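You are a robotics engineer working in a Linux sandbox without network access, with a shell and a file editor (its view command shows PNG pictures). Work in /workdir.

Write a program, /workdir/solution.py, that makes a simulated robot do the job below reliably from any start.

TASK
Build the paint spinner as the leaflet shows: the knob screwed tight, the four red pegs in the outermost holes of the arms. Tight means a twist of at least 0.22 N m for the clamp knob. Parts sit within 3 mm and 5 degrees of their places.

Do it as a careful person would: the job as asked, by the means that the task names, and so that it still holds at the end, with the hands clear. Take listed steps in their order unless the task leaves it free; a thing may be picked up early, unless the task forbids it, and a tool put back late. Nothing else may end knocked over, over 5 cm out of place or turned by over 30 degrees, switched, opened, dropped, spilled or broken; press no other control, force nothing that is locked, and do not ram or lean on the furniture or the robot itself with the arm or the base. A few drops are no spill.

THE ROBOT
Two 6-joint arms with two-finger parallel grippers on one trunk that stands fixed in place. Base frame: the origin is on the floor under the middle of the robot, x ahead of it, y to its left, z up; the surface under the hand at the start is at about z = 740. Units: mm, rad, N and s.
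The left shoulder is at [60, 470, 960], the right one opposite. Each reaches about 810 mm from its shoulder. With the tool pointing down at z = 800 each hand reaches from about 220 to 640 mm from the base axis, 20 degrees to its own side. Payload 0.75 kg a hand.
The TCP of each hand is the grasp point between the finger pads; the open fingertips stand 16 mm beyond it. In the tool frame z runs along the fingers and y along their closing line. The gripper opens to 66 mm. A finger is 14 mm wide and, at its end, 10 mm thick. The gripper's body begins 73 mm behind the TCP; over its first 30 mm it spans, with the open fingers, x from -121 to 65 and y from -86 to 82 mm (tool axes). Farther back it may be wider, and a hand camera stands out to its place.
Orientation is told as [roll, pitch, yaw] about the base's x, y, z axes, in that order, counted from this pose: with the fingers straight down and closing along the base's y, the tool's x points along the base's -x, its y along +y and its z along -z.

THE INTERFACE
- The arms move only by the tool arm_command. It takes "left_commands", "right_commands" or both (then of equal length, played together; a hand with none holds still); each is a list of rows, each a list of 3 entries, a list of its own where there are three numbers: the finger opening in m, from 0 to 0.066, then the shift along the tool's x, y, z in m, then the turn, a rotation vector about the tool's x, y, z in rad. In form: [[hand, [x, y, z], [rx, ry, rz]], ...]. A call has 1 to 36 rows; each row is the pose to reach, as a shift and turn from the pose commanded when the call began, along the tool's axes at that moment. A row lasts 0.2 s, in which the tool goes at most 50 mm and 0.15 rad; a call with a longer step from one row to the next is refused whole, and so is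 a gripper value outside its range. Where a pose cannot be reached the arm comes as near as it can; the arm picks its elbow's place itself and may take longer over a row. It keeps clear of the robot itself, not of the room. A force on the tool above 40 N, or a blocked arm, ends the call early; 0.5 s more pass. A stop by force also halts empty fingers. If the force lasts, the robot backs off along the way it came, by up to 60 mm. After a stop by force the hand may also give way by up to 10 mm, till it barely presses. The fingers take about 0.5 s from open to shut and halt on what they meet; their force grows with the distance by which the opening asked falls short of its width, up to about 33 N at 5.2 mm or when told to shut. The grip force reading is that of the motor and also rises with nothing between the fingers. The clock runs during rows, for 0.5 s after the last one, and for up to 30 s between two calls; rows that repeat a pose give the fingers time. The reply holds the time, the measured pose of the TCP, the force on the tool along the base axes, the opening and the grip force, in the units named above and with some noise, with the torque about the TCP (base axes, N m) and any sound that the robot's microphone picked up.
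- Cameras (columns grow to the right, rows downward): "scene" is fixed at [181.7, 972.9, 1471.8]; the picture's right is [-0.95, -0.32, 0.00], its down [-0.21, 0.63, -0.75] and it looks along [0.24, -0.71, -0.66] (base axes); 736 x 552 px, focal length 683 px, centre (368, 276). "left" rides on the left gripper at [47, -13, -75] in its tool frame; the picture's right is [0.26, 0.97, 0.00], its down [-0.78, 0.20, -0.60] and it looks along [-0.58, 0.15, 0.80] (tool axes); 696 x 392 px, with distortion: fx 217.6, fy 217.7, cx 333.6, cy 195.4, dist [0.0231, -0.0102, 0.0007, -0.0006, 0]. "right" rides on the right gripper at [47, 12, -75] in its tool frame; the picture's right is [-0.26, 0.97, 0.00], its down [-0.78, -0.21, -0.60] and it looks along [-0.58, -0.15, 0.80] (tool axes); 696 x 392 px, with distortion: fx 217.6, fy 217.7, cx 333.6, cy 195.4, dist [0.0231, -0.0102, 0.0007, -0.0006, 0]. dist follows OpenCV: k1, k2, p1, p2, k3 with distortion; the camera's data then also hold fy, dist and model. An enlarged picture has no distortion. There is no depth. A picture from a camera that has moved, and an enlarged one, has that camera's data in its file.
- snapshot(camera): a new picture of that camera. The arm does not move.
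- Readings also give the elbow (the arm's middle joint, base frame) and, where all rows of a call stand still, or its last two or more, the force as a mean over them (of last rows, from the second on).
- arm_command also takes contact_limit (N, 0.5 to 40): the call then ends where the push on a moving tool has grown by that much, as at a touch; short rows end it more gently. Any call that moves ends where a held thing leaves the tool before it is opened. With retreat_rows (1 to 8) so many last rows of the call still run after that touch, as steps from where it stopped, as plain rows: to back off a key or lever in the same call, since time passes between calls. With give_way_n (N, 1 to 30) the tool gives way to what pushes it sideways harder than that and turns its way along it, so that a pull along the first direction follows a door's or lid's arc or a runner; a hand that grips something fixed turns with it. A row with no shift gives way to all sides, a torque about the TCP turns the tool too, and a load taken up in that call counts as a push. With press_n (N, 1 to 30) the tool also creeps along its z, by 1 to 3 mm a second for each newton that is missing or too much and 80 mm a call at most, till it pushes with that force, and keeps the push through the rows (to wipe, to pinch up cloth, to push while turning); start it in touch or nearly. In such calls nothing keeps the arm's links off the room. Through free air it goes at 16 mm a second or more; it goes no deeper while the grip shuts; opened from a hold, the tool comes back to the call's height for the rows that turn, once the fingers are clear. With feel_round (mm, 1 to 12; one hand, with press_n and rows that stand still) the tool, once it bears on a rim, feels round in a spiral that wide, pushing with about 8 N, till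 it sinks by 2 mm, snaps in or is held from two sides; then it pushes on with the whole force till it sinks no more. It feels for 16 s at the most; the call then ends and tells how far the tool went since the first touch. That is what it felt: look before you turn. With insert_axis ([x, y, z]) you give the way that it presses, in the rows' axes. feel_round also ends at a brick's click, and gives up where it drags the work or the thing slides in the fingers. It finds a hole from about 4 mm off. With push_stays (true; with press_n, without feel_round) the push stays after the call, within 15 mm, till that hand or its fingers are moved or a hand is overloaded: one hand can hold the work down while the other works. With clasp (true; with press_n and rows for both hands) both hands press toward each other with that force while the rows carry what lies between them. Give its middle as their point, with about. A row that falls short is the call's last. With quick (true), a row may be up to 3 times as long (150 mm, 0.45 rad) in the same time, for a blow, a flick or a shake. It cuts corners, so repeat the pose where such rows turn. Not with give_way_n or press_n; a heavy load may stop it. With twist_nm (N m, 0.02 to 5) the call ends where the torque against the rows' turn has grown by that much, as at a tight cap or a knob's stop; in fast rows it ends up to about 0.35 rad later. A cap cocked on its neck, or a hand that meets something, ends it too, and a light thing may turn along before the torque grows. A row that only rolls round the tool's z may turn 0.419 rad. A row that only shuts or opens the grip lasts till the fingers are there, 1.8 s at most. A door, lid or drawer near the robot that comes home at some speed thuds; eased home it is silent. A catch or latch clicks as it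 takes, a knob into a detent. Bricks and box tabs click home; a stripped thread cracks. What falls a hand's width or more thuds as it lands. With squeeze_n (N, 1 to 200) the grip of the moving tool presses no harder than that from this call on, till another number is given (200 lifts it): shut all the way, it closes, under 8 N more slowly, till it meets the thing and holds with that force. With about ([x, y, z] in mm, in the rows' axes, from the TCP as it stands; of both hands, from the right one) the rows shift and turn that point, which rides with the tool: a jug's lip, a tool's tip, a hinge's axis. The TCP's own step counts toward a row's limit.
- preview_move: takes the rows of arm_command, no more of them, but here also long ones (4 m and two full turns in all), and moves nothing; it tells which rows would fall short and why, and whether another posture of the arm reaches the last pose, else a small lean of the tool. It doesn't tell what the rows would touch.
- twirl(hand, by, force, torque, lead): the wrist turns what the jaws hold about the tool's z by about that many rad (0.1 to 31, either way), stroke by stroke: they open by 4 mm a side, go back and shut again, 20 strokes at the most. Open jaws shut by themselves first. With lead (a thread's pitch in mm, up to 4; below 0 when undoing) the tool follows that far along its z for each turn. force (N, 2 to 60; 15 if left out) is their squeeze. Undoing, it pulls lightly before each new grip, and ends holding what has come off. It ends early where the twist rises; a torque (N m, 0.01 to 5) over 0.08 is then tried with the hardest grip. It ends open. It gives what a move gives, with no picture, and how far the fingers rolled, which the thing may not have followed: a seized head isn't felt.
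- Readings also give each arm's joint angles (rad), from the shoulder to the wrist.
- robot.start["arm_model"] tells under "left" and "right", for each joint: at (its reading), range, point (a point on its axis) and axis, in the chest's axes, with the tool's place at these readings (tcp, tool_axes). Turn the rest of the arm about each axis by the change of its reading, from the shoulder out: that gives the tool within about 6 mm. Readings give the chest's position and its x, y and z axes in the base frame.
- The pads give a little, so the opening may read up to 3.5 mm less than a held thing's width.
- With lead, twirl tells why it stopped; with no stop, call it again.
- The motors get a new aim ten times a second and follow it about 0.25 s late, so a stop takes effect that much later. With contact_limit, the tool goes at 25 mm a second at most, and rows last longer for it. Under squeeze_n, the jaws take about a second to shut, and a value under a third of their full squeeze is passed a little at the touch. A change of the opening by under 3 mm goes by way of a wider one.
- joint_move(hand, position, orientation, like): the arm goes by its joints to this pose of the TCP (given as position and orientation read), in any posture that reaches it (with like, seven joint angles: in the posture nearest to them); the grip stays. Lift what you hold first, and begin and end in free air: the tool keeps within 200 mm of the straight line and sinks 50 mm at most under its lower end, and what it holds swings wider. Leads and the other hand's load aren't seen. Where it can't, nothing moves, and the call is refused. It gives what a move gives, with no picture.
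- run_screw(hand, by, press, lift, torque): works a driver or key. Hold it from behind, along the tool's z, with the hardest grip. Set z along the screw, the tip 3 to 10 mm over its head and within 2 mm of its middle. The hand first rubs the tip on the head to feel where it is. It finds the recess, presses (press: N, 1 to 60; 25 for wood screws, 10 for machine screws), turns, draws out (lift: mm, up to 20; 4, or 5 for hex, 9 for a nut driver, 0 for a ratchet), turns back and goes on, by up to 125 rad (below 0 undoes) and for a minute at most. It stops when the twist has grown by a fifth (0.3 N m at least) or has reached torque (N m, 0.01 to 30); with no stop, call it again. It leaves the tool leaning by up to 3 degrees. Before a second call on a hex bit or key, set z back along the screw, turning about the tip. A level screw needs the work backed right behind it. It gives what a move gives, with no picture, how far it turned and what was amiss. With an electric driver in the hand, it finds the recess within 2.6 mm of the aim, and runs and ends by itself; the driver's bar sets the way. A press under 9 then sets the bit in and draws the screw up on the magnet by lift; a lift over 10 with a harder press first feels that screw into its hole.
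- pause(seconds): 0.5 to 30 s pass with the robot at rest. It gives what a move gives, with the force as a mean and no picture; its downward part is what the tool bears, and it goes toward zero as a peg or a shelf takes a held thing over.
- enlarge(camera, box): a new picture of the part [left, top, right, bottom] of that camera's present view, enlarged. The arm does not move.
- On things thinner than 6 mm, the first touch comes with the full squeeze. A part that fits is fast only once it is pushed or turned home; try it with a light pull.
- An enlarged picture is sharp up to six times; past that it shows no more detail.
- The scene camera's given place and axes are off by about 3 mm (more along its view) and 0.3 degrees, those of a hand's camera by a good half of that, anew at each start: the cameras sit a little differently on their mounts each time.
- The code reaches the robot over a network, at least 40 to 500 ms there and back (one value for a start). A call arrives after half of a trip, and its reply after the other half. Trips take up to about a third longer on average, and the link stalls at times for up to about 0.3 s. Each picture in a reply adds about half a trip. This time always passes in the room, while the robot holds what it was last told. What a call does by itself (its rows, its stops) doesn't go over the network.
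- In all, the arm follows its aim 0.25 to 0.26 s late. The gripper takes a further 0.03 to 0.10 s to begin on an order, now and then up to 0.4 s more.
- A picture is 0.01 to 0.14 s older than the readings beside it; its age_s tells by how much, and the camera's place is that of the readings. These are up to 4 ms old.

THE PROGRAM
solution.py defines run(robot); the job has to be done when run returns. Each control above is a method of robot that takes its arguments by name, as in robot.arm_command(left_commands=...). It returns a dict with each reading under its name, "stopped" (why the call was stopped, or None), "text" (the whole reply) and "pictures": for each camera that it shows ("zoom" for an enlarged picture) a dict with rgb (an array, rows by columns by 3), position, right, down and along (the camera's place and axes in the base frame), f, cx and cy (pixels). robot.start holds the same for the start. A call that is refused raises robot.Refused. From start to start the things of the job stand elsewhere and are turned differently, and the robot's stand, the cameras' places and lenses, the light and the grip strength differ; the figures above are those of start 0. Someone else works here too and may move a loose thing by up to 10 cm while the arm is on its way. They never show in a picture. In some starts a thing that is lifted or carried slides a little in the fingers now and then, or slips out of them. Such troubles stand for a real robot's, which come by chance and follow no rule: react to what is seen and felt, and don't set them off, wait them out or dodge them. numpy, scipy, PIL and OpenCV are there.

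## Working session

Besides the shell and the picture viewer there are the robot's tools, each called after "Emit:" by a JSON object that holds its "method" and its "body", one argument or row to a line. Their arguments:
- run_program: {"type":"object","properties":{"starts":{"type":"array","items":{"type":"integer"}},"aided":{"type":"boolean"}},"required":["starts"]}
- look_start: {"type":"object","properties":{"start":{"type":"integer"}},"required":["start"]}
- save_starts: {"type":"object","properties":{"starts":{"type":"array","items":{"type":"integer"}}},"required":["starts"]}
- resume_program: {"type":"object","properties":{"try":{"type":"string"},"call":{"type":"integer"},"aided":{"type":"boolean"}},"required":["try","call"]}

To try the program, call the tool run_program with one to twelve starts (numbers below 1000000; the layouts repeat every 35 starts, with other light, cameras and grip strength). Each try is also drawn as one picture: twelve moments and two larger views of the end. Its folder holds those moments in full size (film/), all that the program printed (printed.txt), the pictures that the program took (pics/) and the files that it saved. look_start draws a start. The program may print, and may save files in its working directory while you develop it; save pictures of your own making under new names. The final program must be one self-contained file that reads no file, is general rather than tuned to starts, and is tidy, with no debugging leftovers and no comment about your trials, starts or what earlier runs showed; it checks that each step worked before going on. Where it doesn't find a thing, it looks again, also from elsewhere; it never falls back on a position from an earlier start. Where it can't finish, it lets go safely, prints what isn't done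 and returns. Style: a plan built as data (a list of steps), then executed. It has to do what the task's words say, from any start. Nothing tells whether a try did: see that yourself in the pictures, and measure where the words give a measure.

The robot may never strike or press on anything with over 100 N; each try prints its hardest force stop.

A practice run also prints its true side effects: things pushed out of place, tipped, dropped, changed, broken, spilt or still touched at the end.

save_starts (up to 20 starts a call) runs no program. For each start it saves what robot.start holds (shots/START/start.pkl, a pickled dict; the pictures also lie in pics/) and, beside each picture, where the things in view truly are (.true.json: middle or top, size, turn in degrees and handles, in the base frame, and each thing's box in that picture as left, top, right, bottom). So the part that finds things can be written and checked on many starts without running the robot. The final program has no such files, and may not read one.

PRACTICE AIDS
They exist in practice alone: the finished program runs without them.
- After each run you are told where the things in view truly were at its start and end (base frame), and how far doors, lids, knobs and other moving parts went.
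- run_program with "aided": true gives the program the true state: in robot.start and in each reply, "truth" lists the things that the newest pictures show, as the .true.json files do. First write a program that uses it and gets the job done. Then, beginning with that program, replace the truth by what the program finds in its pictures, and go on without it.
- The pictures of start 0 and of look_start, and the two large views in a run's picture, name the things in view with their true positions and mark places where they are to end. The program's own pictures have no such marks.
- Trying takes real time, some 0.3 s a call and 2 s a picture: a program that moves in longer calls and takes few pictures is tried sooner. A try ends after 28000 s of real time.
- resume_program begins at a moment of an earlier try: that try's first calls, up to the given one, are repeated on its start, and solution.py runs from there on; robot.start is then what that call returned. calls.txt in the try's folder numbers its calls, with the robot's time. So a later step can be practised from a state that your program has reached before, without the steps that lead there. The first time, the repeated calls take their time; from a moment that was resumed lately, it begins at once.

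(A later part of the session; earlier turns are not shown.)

```bash
cd /workdir; for s in 27 29 30 31 1; do echo "== $s"; grep -h "OWNDROP\|AFTER\|PRESSED\|TROUBLE" runs/038_start$s/trace.txt | grep -v "own drop\|own press\|too long" | sed "s/'centre': //; s/'yaw': //; s/'tilt': /t/; s/  */ /g; s/\.0//g" | awk '{k=$3" "$4" "$5" "$(NF); if(k!=p) print; p=k}' | cut -c1-130 | head -22; done
```

```text
== 27
 48 116 AFTER find peg [ 776.9 -292.7 736.9] tilt 0 TRUE None
 195 311 PRESSED [ 0.5 -1.6 3.4] [ -3.6 -3.6 -31.1]
 200 319 AFTER level bowl [335.7 179.9 768. ] tilt 0 TRUE {[355, 186, 820], 42, t12}
 222 353 OWNDROP bearing [344.6 -30.9 862.3] r 211
 228 361 AFTER level bowl [335.7 179.9 768. ] tilt 0 TRUE {[355, 186, 820], 42, t12}
 238 382 AFTER find bearing [345.1 -29.2 745.8] tilt 0 TRUE {[349, -30, 751], 63, t0}
 259 422 TROUBLE the foot is not seen
 286 463 AFTER level bowl [335.7 179.9 768. ] tilt 0 TRUE {[332, 278, 820], 67, t12}
 296 487 AFTER find bearing [348.8 -30.5 746.6] tilt 0 TRUE {[352, -32, 751], 94, t0}
 323 531 TROUBLE the foot is not seen
 349 572 AFTER level bowl [335.7 179.9 768. ] tilt 0 TRUE {[330, 298, 820], 74, t12}
 359 597 AFTER find bearing [346.4 -27.7 747. ] tilt 0 TRUE {[350, -29, 751], 135, t0}
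 386 641 TROUBLE the foot is not seen
 412 682 AFTER level bowl [335.7 179.9 768. ] tilt 0 TRUE {[331, 299, 820], 76, t12}
 422 705 AFTER find bearing [346.5 -25.5 746.5] tilt 0 TRUE {[350, -26, 751], 134, t0}
 445 743 TROUBLE the foot is not seen
 471 783 AFTER level bowl [335.7 179.9 768. ] tilt 0 TRUE {[332, 299, 820], 77, t12}
 481 807 AFTER find bearing [345.8 -26.5 746.6] tilt 0 TRUE {[349, -27, 751], 134, t0}
 501 842 TROUBLE the foot is not seen
 527 885 AFTER level bowl [335.7 179.9 768. ] tilt 0 TRUE {[332, 300, 820], 78, t12}
 537 908 AFTER find bearing [345.7 -25.8 747. ] tilt 0 TRUE {[349, -27, 751], 134, t0}
 556 942 TROUBLE the foot is not seen
== 29
 70 190 AFTER find hub [659.3 -96.7 740. ] tilt 0 TRUE {[663, -95, 766], 63, t0}
 184 366 OWNDROP bearing [317.9 257.3 868.4] r 153
 190 377 AFTER level bowl [455.3 190.1 768. ] tilt 0 TRUE {[459, 191, 810], -58, t0}
 198 393 AFTER find bearing [319.1 256.7 747. ] tilt 0 TRUE {[322, 257, 751], 167, t0}
 301 569 OWNDROP hub [439.3 122.5 867.4] r 68
 307 579 AFTER level bowl [455.2 189.1 768. ] tilt 0 TRUE {[459, 191, 810], -58, t0}
 315 593 AFTER find hub [437.1 124.3 772.7] tilt 1 TRUE {[441, 125, 798], -7, t0}
 380 702 OWNDROP blue arm [465. 155.4 883.1] r 35
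 386 712 AFTER level bowl [455.2 189.5 768. ] tilt 0 TRUE {[459, 191, 810], -58, t0}
 504 1235 TROUBLE the blue arm is nowhere to be seen
 504 1235 AFTER find blue arm [465.4 156.3 883.8] tilt 0 lost TRUE {[439, 155, 782], -29, t90}
 517 1267 TROUBLE the bowl is not where it was
 517 1267 AFTER level bowl [456.7 190.1 767.4] tilt 4 lost TRUE {[459, 191, 810], -58, t0}
 624 1756 AFTER find blue arm [465.4 156.3 883.8] tilt 0 lost TRUE {[439, 155, 782], -29, t90}
 628 1772 AFTER level bowl [455.2 189.5 768. ] tilt 0 TRUE {[459, 191, 810], -58, t0}
 628 1772 AFTER find blue arm [465.4 156.3 883.8] tilt 0 lost TRUE {[439, 155, 782], -29, t90}
 632 1777 AFTER level bowl [455.2 189.5 768. ] tilt 0 TRUE {[459, 191, 810], -58, t0}
 632 1777 AFTER find blue arm [465.4 156.3 883.8] tilt 0 lost TRUE {[439, 155, 782], -29, t90}
 636 1782 AFTER level bowl [455.2 189.5 768. ] tilt 0 TRUE {[459, 191, 810], -58, t0}
 636 1782 AFTER find blue arm [465.4 156.3 883.8] tilt 0 lost TRUE {[439, 155, 782], -29, t90}
 640 1787 AFTER level bowl [455.2 189.5 768. ] tilt 0 TRUE {[459, 191, 810], -58, t0}
 640 1787 AFTER find blue arm [465.4 156.3 883.8] tilt 0 lost TRUE {[439, 155, 782], -29, t90}
== 30
 157 263 OWNDROP bearing [379.5 285.8 869.9] r 52
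 262 393 AFTER level bowl [334.3 259.6 767.4] tilt 1 TRUE {[335, 259, 810], 28, t0}
 306 453 AFTER find bearing [378.9 285.8 771. ] tilt 2 TRUE {[380, 285, 777], 176, t0}
 370 553 OWNDROP hub [357. 121.6 869.2] r 140
 376 561 AFTER level bowl [334.1 259.6 768. ] tilt 0 TRUE {[335, 259, 810], 29, t0}
 524 1068 TROUBLE the hub is nowhere to be seen
 524 1068 AFTER find hub [356.4 122.2 871.6] tilt 0 lost TRUE {[329, -19, 24], -127, t90}
 530 1089 AFTER level bowl [334.1 259.6 768. ] tilt 0 TRUE {[335, 259, 810], 29, t0}
 678 1626 TROUBLE the hub is nowhere to be seen
 678 1626 AFTER find hub [356.4 122.2 871.6] tilt 0 lost TRUE {[329, -19, 24], -127, t90}
 803 1794 AFTER level bowl [335.7 259.6 769.1] tilt 1 TRUE {[336, 258, 810], 27, t0}
 964 1993 AFTER find hub [356.4 122.2 871.6] tilt 0 lost TRUE {[329, -19, 24], -127, t90}
1038 2084 AFTER level bowl [334.1 259.6 768. ] tilt 0 TRUE {[336, 258, 810], 28, t0}
1038 2084 AFTER find hub [356.4 122.2 871.6] tilt 0 lost TRUE {[329, -19, 24], -127, t90}
1042 2088 AFTER level bowl [334.1 259.6 768. ] tilt 0 TRUE {[336, 258, 810], 28, t0}
1042 2088 AFTER find hub [356.4 122.2 871.6] tilt 0 lost TRUE {[329, -19, 24], -127, t90}
== 31
 192 296 OWNDROP bearing [365.6 245.2 871.3] r 50
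 198 304 AFTER level bowl [332.1 281.9 768. ] tilt 0 TRUE {[337, 280, 810], 62, t0}
 206 316 AFTER find bearing [365.8 246.5 771.5] tilt 2 TRUE {[370, 245, 777], -56, t0}
 274 417 OWNDROP hub [356.2 177. 873.2] r 107
 280 427 AFTER level bowl [332.5 281.7 768. ] tilt 0 TRUE {[337, 280, 810], 62, t0}
 297 487 AFTER find hub [352.8 189.1 794.8] tilt 91 TRUE {[351, 215, 796], -167, t90}
 429 709 OWNDROP blue arm [357.5 226.3 876.8] r 61
 475 766 AFTER level bowl [332. 281.7 768. ] tilt 0 TRUE {[337, 280, 810], 61, t0}
 487 801 AFTER find blue arm [349.3 235.8 835.1] tilt 12 TRUE {[352, 236, 843], 128, t12}
 551 900 OWNDROP orange arm [401.6 169.9 881.4] r 131
 557 908 AFTER level bowl [332.7 280.9 768. ] tilt 0 TRUE {[337, 280, 810], 61, t0}
 565 923 AFTER find orange arm [383.1 104. 745.5] tilt 1 TRUE {[386, 103, 752], -177, t180}
 582 958 TROUBLE the blue arm is not seen
 609 1006 AFTER level bowl [332.7 280.9 768. ] tilt 0 TRUE {[337, 280, 810], 61, t0}
 617 1026 AFTER find orange arm [384.8 65.3 745.4] tilt 0 TRUE {[387, 64, 752], 44, t180}
 780 1238 TROUBLE the orange arm does not go on
 808 1286 AFTER level bowl [332.9 281.3 768. ] tilt 0 TRUE {[337, 279, 810], 61, t0}
 816 1302 AFTER find orange arm [496.9 399.6 746.9] tilt 0 TRUE {[501, 397, 752], -75, t180}
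 855 1363 TROUBLE the blue arm is not seen
 882 1408 AFTER level bowl [332.2 280.2 768. ] tilt 0 TRUE {[337, 279, 810], 61, t0}
 890 1425 AFTER find orange arm [431.2 457.9 745.7] tilt 1 TRUE {[436, 456, 752], 163, t180}
 907 1457 TROUBLE the blue arm is not seen
== 1
 107 206 TROUBLE the left hand was stopped: stopped in row 3 (left hand): the held thing left the tool; the commanded pose is now 
 117 224 AFTER find foot [456.9 180.8 747.2] tilt 0 TRUE {[452, 182, 777], -75, t0}
 187 338 OWNDROP bearing [438.6 152.9 869.8] r 34
 193 348 AFTER level bowl [456.5 181.6 768. ] tilt 0 TRUE {[453, 181, 810], 121, t0}
 201 366 AFTER find bearing [436.8 151. 773.3] tilt 4 TRUE {[434, 153, 782], -148, t19}
 279 500 TROUBLE the left hand was stopped: stopped in row 11 (left hand): the held thing left the tool; the commanded pose is now
 285 511 AFTER level bowl [457. 181. 768.] tilt 0 TRUE {[453, 182, 810], 122, t0}
 295 536 AFTER find hub [288.5 -51. 745.6] tilt 0 TRUE {[284, -51, 772], 138, t0}
 361 659 OWNDROP blue arm [459.6 151. 882. ] r 31
 367 670 AFTER level bowl [456.5 181.8 768. ] tilt 0 TRUE {[453, 182, 810], 122, t0}
 375 691 AFTER find blue arm [444.6 136.1 772.2] tilt 1 TRUE {[440, 137, 778], 163, t180}
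 396 740 TROUBLE the hub is not seen
 425 798 AFTER level bowl [456.5 181.8 768. ] tilt 0 TRUE {[453, 182, 810], 122, t0}
 437 834 AFTER find blue arm [375.8 -15. 745.3] tilt 0 TRUE {[371, -14, 752], 0, t180}
 545 1022 OWNDROP orange arm [481.1 135.1 875.2] r 52
 551 1032 AFTER level bowl [456.3 181.1 768. ] tilt 0 TRUE {[453, 182, 810], 122, t0}
 564 1079 AFTER find orange arm [490.1 143.1 835.7] tilt 11 TRUE {[486, 145, 842], 75, t11}
 772 1389 TROUBLE the orange arm does not go on
 796 1440 AFTER level bowl [457.4 180.5 768. ] tilt 0 TRUE {[454, 181, 810], 122, t0}
 804 1461 AFTER find orange arm [461.2 396.7 745.9] tilt 0 TRUE {[458, 397, 752], -150, t0}
1049 1812 TROUBLE the orange arm does not go on
1072 1860 AFTER level bowl [459.6 179.8 768. ] tilt 0 TRUE {[455, 180, 810], 122, t0}
```

```bash
cd /workdir; for s in 3 8 17 20 26; do echo "== $s"; grep -h "OWNDROP\|AFTER\|PRESSED\|TROUBLE" runs/038_start$s/trace.txt | grep -v "own drop\|own press\|too long" | sed "s/'centre': //; s/'yaw': //; s/'tilt': /t/; s/  */ /g; s/\.0//g" | awk '{k=$3" "$4" "$5" "$(NF); if(k!=p) print; p=k}' | cut -c1-130 | head -22; done
```

```text
== 3
 50 134 AFTER find peg [625.9 1.3 745.8] tilt 1 TRUE None
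 252 450 OWNDROP bearing [398.8 188.7 870. ] r 40
 258 459 AFTER level bowl [376.2 221.3 768. ] tilt 0 TRUE {[375, 218, 810], 78, t0}
 266 474 AFTER find bearing [402.3 187. 772.9] tilt 7 TRUE {[399, 184, 777], 78, t0}
 339 592 OWNDROP hub [380.5 84.6 870. ] r 136
 345 600 AFTER level bowl [376.1 220.4 768. ] tilt 0 TRUE {[375, 218, 810], 78, t0}
 367 668 AFTER find hub [392.7 -32. 769.6] tilt 90 TRUE {[387, -10, 770], 2, t90}
 371 691 TROUBLE something has been moved
 377 705 AFTER level bowl [376.1 220.4 768. ] tilt 0 TRUE {[375, 218, 810], 78, t0}
 505 922 OWNDROP blue arm [422.1 140.8 877.3] r 92
 511 932 AFTER level bowl [376.2 221. 768. ] tilt 0 TRUE {[375, 218, 810], 78, t0}
 519 949 AFTER find blue arm [410.7 200.7 771.4] tilt 2 TRUE {[408, 198, 778], 67, t0}
 601 1090 TROUBLE the hub is not seen
 722 1267 AFTER level bowl [371.2 227.6 772.3] tilt 15 TRUE {[376, 218, 810], 72, t0}
 863 1463 AFTER find blue arm [393.1 438.4 745.3] tilt 0 TRUE {[393, 436, 752], 0, t0}
 962 1637 OWNDROP orange arm [383.4 202.8 884. ] r 18
 968 1645 AFTER level bowl [379. 220.2 768. ] tilt 0 TRUE {[376, 217, 810], 69, t0}
 992 1768 AFTER find orange arm [382.9 203.2 884.6] tilt 5 lost TRUE {[330, 183, 813], -55, t120}
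 996 1790 AFTER level bowl [379. 220.2 768. ] tilt 0 TRUE {[376, 217, 810], 69, t0}
 996 1790 AFTER find orange arm [382.9 203.2 884.6] tilt 5 lost TRUE {[330, 183, 813], -55, t120}
1000 1795 AFTER level bowl [379. 220.2 768. ] tilt 0 TRUE {[376, 217, 810], 69, t0}
1000 1795 AFTER find orange arm [382.9 203.2 884.6] tilt 5 lost TRUE {[330, 183, 813], -55, t120}
== 8
 169 312 OWNDROP bearing [392. 64. 870.2] r 145
 175 322 AFTER level bowl [402.6 208.7 768. ] tilt 0 TRUE {[399, 215, 810], 150, t0}
 183 340 AFTER find bearing [391.8 63.6 746.7] tilt 0 TRUE {[391, 71, 751], 67, t0}
 256 470 OWNDROP hub [379.6 70.2 867.3] r 139
 262 480 AFTER level bowl [402.3 207.4 768. ] tilt 0 TRUE {[399, 215, 810], 150, t0}
 277 538 AFTER find hub [429.9 62.7 769.3] tilt 90 TRUE {[407, 56, 770], 124, t90}
 422 828 OWNDROP blue arm [479.4 233.1 879.3] r 81
 428 837 AFTER level bowl [402.2 208.3 768. ] tilt 0 TRUE {[399, 215, 810], 156, t0}
 436 856 AFTER find blue arm [477.5 234.5 847. ] tilt 3 TRUE {[475, 241, 858], -72, t0}
 480 931 TROUBLE the blue arm is not in its place
 484 938 AFTER level bowl [402.9 208.1 768. ] tilt 0 TRUE {[399, 215, 810], 156, t0}
 501 1010 AFTER find blue arm [401.8 207.3 816.1] tilt 1 TRUE {[400, 215, 822], -73, t0}
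 558 1138 OWNDROP orange arm [385.5 145.6 875.5] r 65
 600 1198 AFTER level bowl [402.9 208.1 768. ] tilt 0 TRUE {[400, 215, 810], 156, t0}
 608 1214 AFTER find orange arm [386.3 144.6 851.9] tilt 2 TRUE {[384, 152, 858], -8, t0}
 707 1387 OWNDROP knob [426.5 181.6 883.2] r 35
 747 1446 AFTER level bowl [403. 207.7 768. ] tilt 0 TRUE {[399, 214, 810], 156, t0}
 755 1460 AFTER find knob [456.2 184.2 775.3] tilt 2 TRUE {[453, 191, 781], 28, t180}
 755 1460 TROUBLE the knob is out of reach
 759 1478 AFTER level bowl [403. 207.7 768. ] tilt 0 TRUE {[399, 214, 810], 156, t0}
 759 1478 TROUBLE the knob is out of reach
 763 1493 AFTER level bowl [403. 207.7 768. ] tilt 0 TRUE {[399, 214, 810], 156, t0}
== 17
 200 325 OWNDROP bearing [440.3 182.1 869.7] r 131
 206 333 AFTER level bowl [331.8 254.5 768. ] tilt 0 TRUE {[332, 252, 810], 113, t0}
 214 347 AFTER find bearing [438.8 156. 747.5] tilt 0 TRUE {[438, 155, 751], -7, t0}
 218 366 TROUBLE something has been moved
 222 373 AFTER level bowl [331.8 254.5 768. ] tilt 0 TRUE {[332, 252, 810], 113, t0}
 222 373 TROUBLE the peg cannot be put aside
 226 398 AFTER level bowl [331.8 254.5 768. ] tilt 0 TRUE {[332, 252, 810], 113, t0}
 226 398 TROUBLE the peg cannot be put aside
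 230 426 AFTER level bowl [331.8 254.5 768. ] tilt 0 TRUE {[332, 252, 810], 113, t0}
 230 426 TROUBLE the peg cannot be put aside
 234 456 AFTER level bowl [331.8 254.5 768. ] tilt 0 TRUE {[332, 252, 810], 113, t0}
 234 456 TROUBLE the peg cannot be put aside
 238 485 AFTER level bowl [331.8 254.5 768. ] tilt 0 TRUE {[332, 252, 810], 113, t0}
 238 485 TROUBLE the peg cannot be put aside
 242 515 AFTER level bowl [331.8 254.5 768. ] tilt 0 TRUE {[332, 252, 810], 113, t0}
 242 515 TROUBLE the peg cannot be put aside
== 20
 129 217 OWNDROP bearing [350.8 24.8 869.2] r 165
 135 225 AFTER level bowl [334.6 189.4 768. ] tilt 0 TRUE {[335, 188, 810], 142, t0}
 145 249 AFTER find bearing [350.7 26.5 746.3] tilt 0 TRUE {[352, 26, 751], -78, t0}
 215 355 OWNDROP hub [474.9 90.9 870.4] r 172
 221 363 AFTER level bowl [334.1 188.9 768. ] tilt 0 TRUE {[336, 188, 810], 142, t0}
 229 385 AFTER find hub [474.4 90.7 747.2] tilt 0 TRUE {[477, 91, 772], 83, t0}
 282 470 PRESSED [ 0.7 -1.6 4.4] [ -4.2 -4.8 -30.4]
 287 478 AFTER level bowl [334.4 188.9 768. ] tilt 0 TRUE {[349, 208, 826], 146, t19}
 296 509 TROUBLE the blue arm is not where it was
 302 523 AFTER level bowl [334.4 188.9 768. ] tilt 0 TRUE {[349, 208, 826], 146, t19}
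 312 546 AFTER find blue arm [ 381.9 -255.2 746.2] tilt 1 TRUE {[385, -256, 752], -92, t0}
 334 596 OWNDROP blue arm [377.8 117.6 917.7] r 83
 342 610 AFTER level bowl [334.4 188.9 768. ] tilt 0 TRUE {[354, 202, 826], 147, t19}
 350 625 AFTER find blue arm [373.9 174.5 785.2] tilt 20 TRUE {[377, 175, 791], 48, t19}
 372 679 TROUBLE the fingers do not get hold of the blue arm
 376 685 AFTER level bowl [334.4 188.9 768. ] tilt 0 TRUE {[358, 186, 826], 146, t19}
 384 702 AFTER find blue arm [375.2 166.5 777.7] tilt 12 TRUE {[378, 167, 785], 49, t19}
 408 778 TROUBLE the hub is not seen
 429 814 AFTER level bowl [334.4 188.9 768. ] tilt 0 TRUE {[404, 149, 826], 145, t17}
 437 833 AFTER find blue arm [524.4 261.4 745.6] tilt 0 TRUE {[525, 261, 752], 134, t0}
 458 875 TROUBLE the hub is not seen
 483 918 AFTER level bowl [334.4 188.9 768. ] tilt 0 TRUE {[396, 143, 819], 148, t9}
== 26
 178 282 PRESSED [10.6 1.2 13.2] [ 6.2 4.2 -13.1]
 183 290 AFTER level bowl [455.2 192.4 768. ] tilt 0 TRUE {[456, 194, 810], -103, t0}
 203 321 OWNDROP bearing [497.4 228.1 867. ] r 55
 209 331 AFTER level bowl [455.2 192.4 768. ] tilt 0 TRUE {[456, 194, 810], -103, t0}
 217 347 AFTER find bearing [496.6 228.2 774.6] tilt 3 TRUE {[497, 230, 777], -45, t0}
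 288 450 OWNDROP hub [410.2 56.1 869.2] r 143
 294 460 AFTER level bowl [455.2 191.9 768. ] tilt 0 TRUE {[456, 194, 810], -103, t0}
 431 963 TROUBLE the hub is nowhere to be seen
 431 963 AFTER find hub [411.5 56.5 872.7] tilt 0 lost TRUE {[812, 1347, 24], -178, t90}
 436 986 AFTER level bowl [455.2 191.9 768. ] tilt 0 TRUE {[456, 194, 810], -103, t0}
 566 1454 TROUBLE the hub is nowhere to be seen
 566 1454 AFTER find hub [411.5 56.5 872.7] tilt 0 lost TRUE {[812, 1347, 24], -178, t90}
 571 1476 AFTER level bowl [455.2 191.9 768. ] tilt 0 TRUE {[456, 194, 810], -103, t0}
 649 1764 AFTER find hub [411.5 56.5 872.7] tilt 0 lost TRUE {[812, 1347, 24], -178, t90}
 653 1775 AFTER level bowl [455.2 191.9 768. ] tilt 0 TRUE {[456, 194, 810], -103, t0}
 653 1775 AFTER find hub [411.5 56.5 872.7] tilt 0 lost TRUE {[812, 1347, 24], -178, t90}
 657 1780 AFTER level bowl [455.2 191.9 768. ] tilt 0 TRUE {[456, 194, 810], -103, t0}
 657 1780 AFTER find hub [411.5 56.5 872.7] tilt 0 lost TRUE {[812, 1347, 24], -178, t90}
 661 1784 AFTER level bowl [455.2 191.9 768. ] tilt 0 TRUE {[456, 194, 810], -103, t0}
 661 1784 AFTER find hub [411.5 56.5 872.7] tilt 0 lost TRUE {[812, 1347, 24], -178, t90}
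 665 1788 AFTER level bowl [455.2 191.9 768. ] tilt 0 TRUE {[456, 194, 810], -103, t0}
 665 1788 AFTER find hub [411.5 56.5 872.7] tilt 0 lost TRUE {[812, 1347, 24], -178, t90}
```

```bash
cd /workdir; wc -l src/*.py; cat src/m_builder.py
```

```text
   102 src/a_geometry.py
   209 src/b_arm.py
   104 src/c_view.py
   102 src/e_shapes.py
   133 src/f_parts.py
    95 src/g_fit.py
   117 src/h_calibration.py
    77 src/i_search.py
   289 src/j_planner.py
   245 src/k_bench.py
   358 src/l_hands.py
   416 src/m_builder.py
  2247 total


# ---------------------------------------------------------------- the steps

TIGHT = 0.35
STROKE = 2.4


@dataclasses.dataclass(frozen=True)
class Seat:
    """A part's place: on which part and where in that one's axes, how far above it the two
    first meet, the ways it may be turned, and what is to be seen of that part if not all of it."""
    part: str
    on: str
    at: tuple
    depth: float
    yaws: tuple = (0.0,)
    sight: str = ""


class Builder(Hands):
    """The steps of the job.  One hand works on the spinner; the other passes it parts and holds the arms still."""

    def __init__(self, robot):
        super().__init__(robot)
        self.worker, self.coming = None, []

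    def carry(self, thing, pick, put):
        self.pick_up(thing, pick)
        self.stand(put)

    def put_aside(self, thing, keep_out, depth=0):
        """Moves a loose part out of the way, to where the working hand can take it later."""
        onward = {grip: cost for grip, cost in any_grip(thing.name, [self.worker]).items() if cost < 0.3}
        _, pick, put = stopover(thing, onward, self.arms, self.but(thing), [] if thing.name == "bowl" else self.coming,
                                keep_out, HANDOVER * (1, self.worker.sign))
        if not pick.grip or pick.blockers and depth > 1:
            raise Trouble(f"the {thing.name} cannot be put aside")
        if pick.blockers:
            self.clear_for(pick, keep_out, depth + 1)
            self.put_aside(thing, keep_out, depth + 1)
        else:
            self.carry(thing, pick, put)

    def clear_for(self, pick, keep_out=(), depth=0):
        for thing in pick.blockers:
            self.put_aside(thing, [*keep_out, hand_points(pick.grip.arm, pick.tool, pick.grip.opening)], depth)

    def make_room(self):
        """Has the foot stand where both hands reach it, with room round it for the bowl."""
        self.find_lost()
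        foot = self.named("foot")
        self.worker = min(self.arms, key=lambda arm: norm(SHOULDER[arm.side] - self.named("bowl").at))
        site, blockers = choose_site(foot, self.worker, self.but(foot))
        self.coming = [Thing("bowl", shifted(site, 22 * UP))]
        fixed = [thing for thing in self.things if not thing.loose] + self.coming
        blockers += [thing for thing in self.but(foot, self.named("bowl"), *blockers)
                     if thing.loose and plan_gap(site[:3, 3], thing.skin) < 260
                     and cheapest(thing.T, any_grip(thing.name, self.arms), fixed, True).cost > 2.5]
        for thing in sorted(blockers, key=lambda thing: -thing.shape.size):
            self.put_aside(thing, [np.vstack([foot.skin, apply(site, foot.shape.skin)])])
        if norm(site[:2, 3] - foot.at[:2]) > 1:
            self.slide(foot, site[:3, 3])
        else:
            self.find(foot)
        if norm(site[:2, 3] - foot.at[:2]) > 15:
            raise Trouble("the foot is not where it should be")
        foot.T, foot.loose = upright(*foot.at[:2], BOARD_Z), False

    def slide(self, foot, site):
        """Draws the foot over the board by its boss, without bearing down on it."""
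        way = np.r_[site[:2] - foot.at[:2], 0]
        pick = cheapest(foot.T, any_grip("foot", self.arms), self.but(foot), way=way)
        if not pick.grip:
            raise Trouble("the foot is out of reach")
        self.clear_for(pick, [np.vstack([foot.skin, foot.skin + way])])
        self.take(foot, pick)
        arm = pick.grip.arm
        goal = arm.T[:3, 3] + np.r_[site[:2] - foot.at[:2], 0]
        for _ in range(int(norm(way) / 10) + 12):
            short = np.r_[goal[:2] - arm.T[:2, 3], 0]
            if norm(short) < 6:
                break
            ease = np.clip(0.25 * (arm.force[2] + 3), -2, 4) * (arm.T[2, 3] < goal[2] + 4)
            arm.nudge(min(norm(short), 10) * unit(short) + ease * UP)
        self.let_go()
        self.check_resting(foot, self.picture(arm, foot, foot.at))

    def ways_onto(self, seat):
        """The grips that can hold a part on its seat, each with the best way to do so."""
        parent = self.named(seat.on)
        others = [thing for thing in self.but(parent) if thing.name != seat.part or not thing.loose]
        goals = [parent.T @ upright(*seat.at, yaw) for yaw in seat.yaws]
        if seat.part == "peg":
            hole = goals[0][:3, 3]
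            ends = seatings("peg", goals, [self.worker], others, functools.partial(peg_sight, hole, unit(hole - parent.at)))
        else:
            ends = seatings(seat.part, goals, self.arms, others)
        if not ends:
            raise Trouble(f"no hand reaches the place of the {seat.part}")
        return ends

    def next_move(self, seat, offers):
        """Which part to pick up for a seat and how, and where to stand it first if no one grip serves at both ends.
        What has fallen into the bowl comes first, while there is most room for the fingers."""
        picks = {thing: cheapest(thing.T, offers, self.but(thing), True)
                 for thing in self.things if thing.name == seat.part and thing.loose}
        site = self.named(seat.on).at
        for thing in sorted(picks, key=lambda thing: (thing.at[2] < BOARD_Z + 20, picks[thing].cost, norm(thing.at - site))):
            if picks[thing].cost > min(offers.values()) + MOVE_COST:
                cost, first, stop = stopover(thing, offers, self.arms, self.but(thing))
                if cost + MOVE_COST < picks[thing].cost:
                    return thing, first, stop
            if picks[thing].grip:
                return thing, picks[thing], None
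        raise Trouble(f"the {seat.part} is out of reach")

    def uncover(self, name):
        """If such a part has fallen into the bowl, turns the crossed arms till a hand can get down to it."""
        under = [thing for thing in self.things if thing.name == name and self.in_bowl(thing.at) and thing.at[2] < BOARD_Z + 50]
        rotor = [thing for thing in self.things if thing.name in ROTOR and not thing.loose]
        for thing in under if self.named("orange arm") in rotor else ():
            for _ in range(6):
                turn = best_turn(thing, self.arms, self.but(thing, *rotor), rotor)
                if turn is None:
                    break
                if abs(turn) < 0.01:
                    return
                self.push_rotor(np.clip(turn, -0.9, 0.9), rotor)

    def push_rotor(self, turn, rotor):
        """Turns the rotor by pushing on the side of an arm with the shut fingertips."""
        arm, axis, way = self.worker, self.named("blue arm").T, np.sign(turn)
        paths = [[axis @ pose(rot_z(k * np.pi / 2 + a)) @ tool_pose((58, -14.4 * way, 8.5), yaw) @ pose(p=-PAD)
                  for a in np.linspace(-0.17 * way, turn, int(abs(turn) / 0.035) + 6)] for k in range(4) for yaw in (0, np.pi)]
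        path = min(paths, key=lambda path: max(arm.strain(T) for T in path[::3] + path[-1:]))
        self.travel(arm, shifted(path[0], 70 * UP))
        arm.fingers(0, squeeze_n=200)
        arm.settle(shifted(path[0], 14 * UP), 1.5, 3)
        arm.settle(path[0], 1.5, 3, 4)
        arm.follow(path)
        arm.move(path[-5], 3)
        arm.move(shifted(arm.T, 60 * UP), 10)
        for thing in rotor:
            thing.T = axis @ pose(rot_z(turn)) @ inv(axis) @ thing.T
        self.look_at_rotor()

    def fit_part(self, seat):
        """Brings a part to its seat."""
        if self.named("foot").loose:
            self.make_room()
        self.find_lost()
        for _ in range(8):
            self.check_time()
            self.uncover(seat.part)
            ends = self.ways_onto(seat)
            thing, pick, stop = self.next_move(seat, {grip: end.cost for grip, end in ends.items()})
            if sits(thing.T, self.place_of(seat)):
                thing.T, thing.loose = turned_like(self.place_of(seat), np.eye(4), thing.T, 0.0), False
            elif pick.blockers:
                self.clear_for(pick)
            elif stop:
                self.carry(thing, pick, stop)
            else:
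                self.pick_up(thing, pick)
                self.seat(seat, ends[pick.grip])
            if not thing.loose:
                self.coming = []
                return
        raise Trouble(f"the {seat.part} could not be brought to its place")

    def empty_holes(self, seats):
        """Looks at each hole, from several sides if need be, and for any peg that has come out;
        gives the seats that are empty or, before those, any at which a peg stands askew."""
        middle, unseen, empty, views = self.named("hub").at + 45 * UP, list(seats), [], []
        unsure = [thing for thing in self.things if thing.name == "peg" and (thing.lost or thing.at[2] > middle[2] - 25)]
        while unseen and len(views) < 4:
            views += self.lookout(middle, views, [self.worker]) or [self.snapshot(self.worker)]
            view = self.closeup(self.worker, middle, 115)
            if self.locate(KNOB_HOME, [view], turn=0.8) is None:
                continue
            for seat in [seat for seat in unseen if view.shows(apply(self.place_of(seat), [20 * UP]))[0]]:
                place = self.place_of(seat)
                if view.redness(place) < 0.2:
                    unseen.remove(seat)
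                    empty.append(seat)
                elif unsure:
                    peg = min(unsure, key=lambda peg: norm(peg.at - place[:3, 3]))
                    near = self.closeup(self.worker, apply(place, 15 * UP), 50)
                    if self.seen_on(seat, peg, near, self.recheck(seat, near, place)):
                        unseen.remove(seat)
                        unsure.remove(peg)
        for peg in unsure:
            peg.loose = peg.lost = True
        self.find_lost()
        blocked = [seat for seat in unseen for peg in unsure if norm(peg.at - self.place_of(seat)[:3, 3]) < 30]
        if unseen and not blocked + empty:
            raise Trouble("not all the holes can be made out")
        return blocked or empty

    def fit_pegs(self, seats):
        """Fills the holes, the most awkward first, till a look shows a peg in each."""
        for _ in range(10):
            empty = self.empty_holes(seats)
            if not empty:
                return
            self.fit_part(max(empty, key=lambda seat: min(end.cost for end in self.ways_onto(seat).values())))
        raise Trouble("the pegs do not stay in")

    def look_at_rotor(self):
        """Measures how the crossed arms stand; they turn freely."""
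        arm, hub = self.worker, self.named("hub")
        self.travel(arm, self.over_knob(0.0, 135))
        arm.fingers(WIDE_OPEN)
        if self.locate(KNOB_HOME, [self.closeup(arm, hub.at + 40 * UP, 115)], turn=0.8) is None:
            raise Trouble("the arms are not seen")

    def over_knob(self, roll, height):
        """The working hand straight over the hub, its wrist rolled by this much."""
        at = self.named("hub").at
        return tool_pose(at + height * UP, heading(at - SHOULDER[self.worker.side]) - roll)

    def brake_pose(self):
        """Where the other hand, astride the bowl's wall, stands in the way of the arms, and the way outward
        from there; None if an arm is where the finger has to go."""
        arm, bowl, options = self.worker.partner, self.named("bowl"), []
        home = heading(SHOULDER[arm.side] - bowl.at)
        for turn, way in itertools.product(np.arange(-0.6, 0.61, 0.075), (-1, 1)):
            tip = apply(bowl.T, 48 * UP) + 84 * rot_z(home + turn)[:, 0]
            T = tool_pose(tip, home + turn + np.pi, 0.67) @ pose(rot_z(way * np.pi / 2)) @ pose(p=(-2.5, -way * 33, -16))
            points = hand_points(arm, T, WIDE_OPEN)
            room = min(self.named(name).gap(points) for name in ("blue arm", "orange arm"))
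            options.append((arm.strain(T) + turn ** 2 + (8 / max(room, 0.1)) ** 2 + (way == arm.sign), T, rot_z(home + turn)[:, 0]))
        cost, T, out = min(options, key=lambda option: option[0])
        return (T, out) if cost < 12 else None

    def reach_knob(self, roll):
        """Puts the open fingers round the knob; gives the hand's pose."""
        arm = self.worker
        arm.move(self.over_knob(roll, 110))
        self.locate(KNOB_HOME, [self.closeup(arm, self.named("knob").at, 60)])
        arm.fingers(46)
        arm.settle(self.over_knob(roll, 66), speed=6)
        return self.over_knob(roll, 66)

    def leave_knob(self):
        self.worker.fingers(50, squeeze_n=200)
        self.worker.move(shifted(self.worker.T, 60 * UP), 10, free=False)

    def make_way_for_brake(self):
        """Turns the rotor by its knob till the other hand can get between the arms."""
        for _ in range(4):
            self.look_at_rotor()
            found = self.brake_pose()
            if found:
                return found
            self.reach_knob(-0.3)
            self.worker.fingers(0, squeeze_n=15)
            self.roll(0.6, 0.04, 3.0)
            self.leave_knob()
        raise Trouble("the other hand cannot reach the arms")

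    def roll(self, by, step, sink=0.0, **options):
        """Rolls the working hand about its own axis; gives how far it went."""
        arm, count = self.worker, int(abs(by) / step) + 1
        before = arm.q[5]
        arm.send([[arm.opening / 1000, [0, 0, sink * s / 1000], [0, 0, by * s]] for s in np.arange(1, count + 1) / count], **options)
        return arm.q[5] - before

    def tighten(self):
        """Screws the knob home in strokes while the other hand stops the arms, then pulls it tight."""
        arm, helper, knob, hub = self.worker, self.worker.partner, self.named("knob"), self.named("hub")
        brake, out = self.make_way_for_brake()
        centre = self.reach_knob(np.clip(wrap(heading(hub.at - SHOULDER[arm.side]) - heading(-out)), -0.9, 0.9) - STROKE / 2)
        helper.fingers(WIDE_OPEN)
        self.travel(helper, shifted(brake, 90 * UP + 150 * out), alone=False)
        helper.move(shifted(brake, 90 * UP + 30 * out), 15)
        helper.settle(shifted(brake, 40 * UP), tries=2)
        helper.settle(brake, 1.0, 3, 5)
        helper.relax()
        try:
            self.screw(centre, brake)
        finally:
            self.leave_knob()
            helper.move(shifted(brake, 60 * UP), 8, free=False)
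            helper.move(shifted(brake, 90 * UP + 150 * out), 15)
        knob.T = self.place_of(KNOB_HOME)
        self.look_at_rotor()
        arm.move(self.over_knob(0.0, 95), 15)
        self.check_seated(arm, knob, KNOB_HOME, knob.T)

    def screw(self, centre, brake):
        arm, helper = self.worker, self.worker.partner
        first = arm.joints(centre)[5]

        def regrip(squeeze):
            arm.fingers(46)
            self.roll(first - arm.q[5], 0.4)
            if norm(arm.T[:3, 3] - centre[:3, 3]) > 1.0:
                arm.settle(centre, tries=3)
                arm.relax()
            if abs(helper.T[2, 3] - brake[2, 3]) > 2:
                helper.nudge(0.5 * (brake[2, 3] - helper.T[2, 3]) * UP)
            arm.fingers(0, squeeze_n=squeeze)
            if abs(arm.width - 33) > 4:
                raise Trouble("the knob is not between the fingers")

        short = 0
        for stroke in range(26):
            regrip(15)
            sink = 3.0 if stroke < 2 else 0.0
            short = short + 1 if self.roll(STROKE, 0.25, sink, twist_nm=0.2) < 1.0 else 0
            if short == 2:
                break
        else:
            raise Trouble("the knob does not come home")
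        firm = 0
        for _ in range(6):
            regrip(200)
            self.roll(1.0, 0.03, twist_nm=TIGHT)
            firm = firm + 1 if "torque" in (arm.stopped or "") else 0
            if firm == 2:
                return
        raise Trouble("the knob does not get tight")

    def withdraw(self):
        for arm in self.arms:
            self.park(arm)

    def free_hand(self):
        """Sets down what is still in the fingers; where it comes to rest has to be seen."""
        if not self.held:
            return
        thing, arm = self.held, self.grip.arm
        thing.lost = True
        if arm.fingers(0, squeeze_n=200) < 1.2:
            thing.T, self.held = arm.T @ self.in_hand, None
            arm.move(shifted(arm.T, 30 * UP), 10)
            return
        tool = turned_like(thing.T, inv(self.in_hand), arm.T, 0.0)
        if arm.T[2, 3] > tool[2, 3] + 30 or not thing.on_bench:
            arm.move(shifted(arm.T, 40 * UP), 3, free=False)
            tool = stopover(thing, any_grip(thing.name, self.arms), self.arms, self.but(thing), held=self.grip)[2].tool
            if tool is None:
                raise Trouble(f"there is no room to set the {thing.name} down")
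            self.travel(arm, shifted(tool, 50 * UP), sag=30)
        self.lower(tool, 40, 3)
        self.let_go()

    def level_bowl(self):
        """Looks whether the bowl still sits on the foot; if it is cocked, works it down again by its rim."""
        bowl, home = self.named("bowl"), self.place_of(BOWL_HOME)
        for _ in range(3):
            bowl.loose = True
            views = self.lookout(home[:3, 3] + 75 * UP, [], [self.worker]) or [self.snapshot(self.worker)]
            T, support = max((fit(views, bowl.shape, T, COCKED, self.screens(bowl), 12) for T in tipped(home, 0.17)),
                             key=lambda found: found[1] + found[0][2, 2])
            if support < 0.6 or angle(T[:3, 2], UP) < 0.06 and T[2, 3] < home[2, 3] + 7:
                bowl.T, bowl.loose, bowl.lost = home, False, False
                return
            bowl.T = T
            pick = cheapest(T, any_grip("bowl", self.arms), self.but(bowl), True)
            if not pick.grip:
                break
            self.take(bowl, pick)
            with contextlib.suppress(Trouble):
                self.work_in(dataclasses.replace(BOWL_HOME, depth=9), home, turned_like(home, inv(self.in_hand), pick.tool, 0.0), [])
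            self.let_go()
        raise Trouble("the bowl is cocked on the foot")

    def recover(self):
        """Puts right what a mishap may have left behind."""
        self.free_hand()
        if self.worker and not self.coming:
            self.level_bowl()

    def give_up(self):
        """Leaves the bench safe: nothing in the fingers and the hands away."""
        for action in (self.free_hand, self.withdraw):
            with contextlib.suppress(Trouble, self.robot.Refused):
                action()


BOWL_HOME = Seat("bowl", "foot", (0, 0, 22), 14)
KNOB_HOME = Seat("knob", "orange arm", (0, 0, 12), 0)
PLAN = [
    ("find the parts", Builder.survey),
    ("stand the foot within reach", Builder.make_room),
    ("put the bowl on the foot", Builder.fit_part, BOWL_HOME),
    ("put the bearing on the spindle", Builder.fit_part, Seat("bearing", "foot", (0, 0, 36), 26, sight="spindle")),
    ("put the hub on the bearing", Builder.fit_part, Seat("hub", "foot", (0, 0, 40), 22, sight="spindle")),
    ("lay the blue arm on the hub", Builder.fit_part, Seat("blue arm", "hub", (0, 0, 30), 23, (0, np.pi / 2))),
    ("lay the orange arm across it", Builder.fit_part, Seat("orange arm", "blue arm", (0, 0, 0), 17, (np.pi / 2,))),
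    ("set the knob on the stud", Builder.fit_part, Seat("knob", "orange arm", (0, 0, 19), 4)),
    ("screw the knob tight", Builder.tighten),
    ("put the pegs in the outermost holes", Builder.fit_pegs,
     [Seat("peg", arm, (x, 0, 1), 11) for arm in ("blue arm", "orange arm") for x in (-92, 92)]),
    ("take the hands away", Builder.withdraw),
]


def run(robot):
    builder = Builder(robot)
    for number, (title, action, *details) in enumerate(PLAN):
        for attempt in range(8):
            try:
                if attempt:
                    builder.recover()
                action(builder, *details)
                break
            except (Trouble, robot.Refused) as trouble:
                print(f"{title}: {trouble}")
        else:
            builder.give_up()
            print("not done:", "; ".join(step[0] for step in PLAN[number:]))
            return
```

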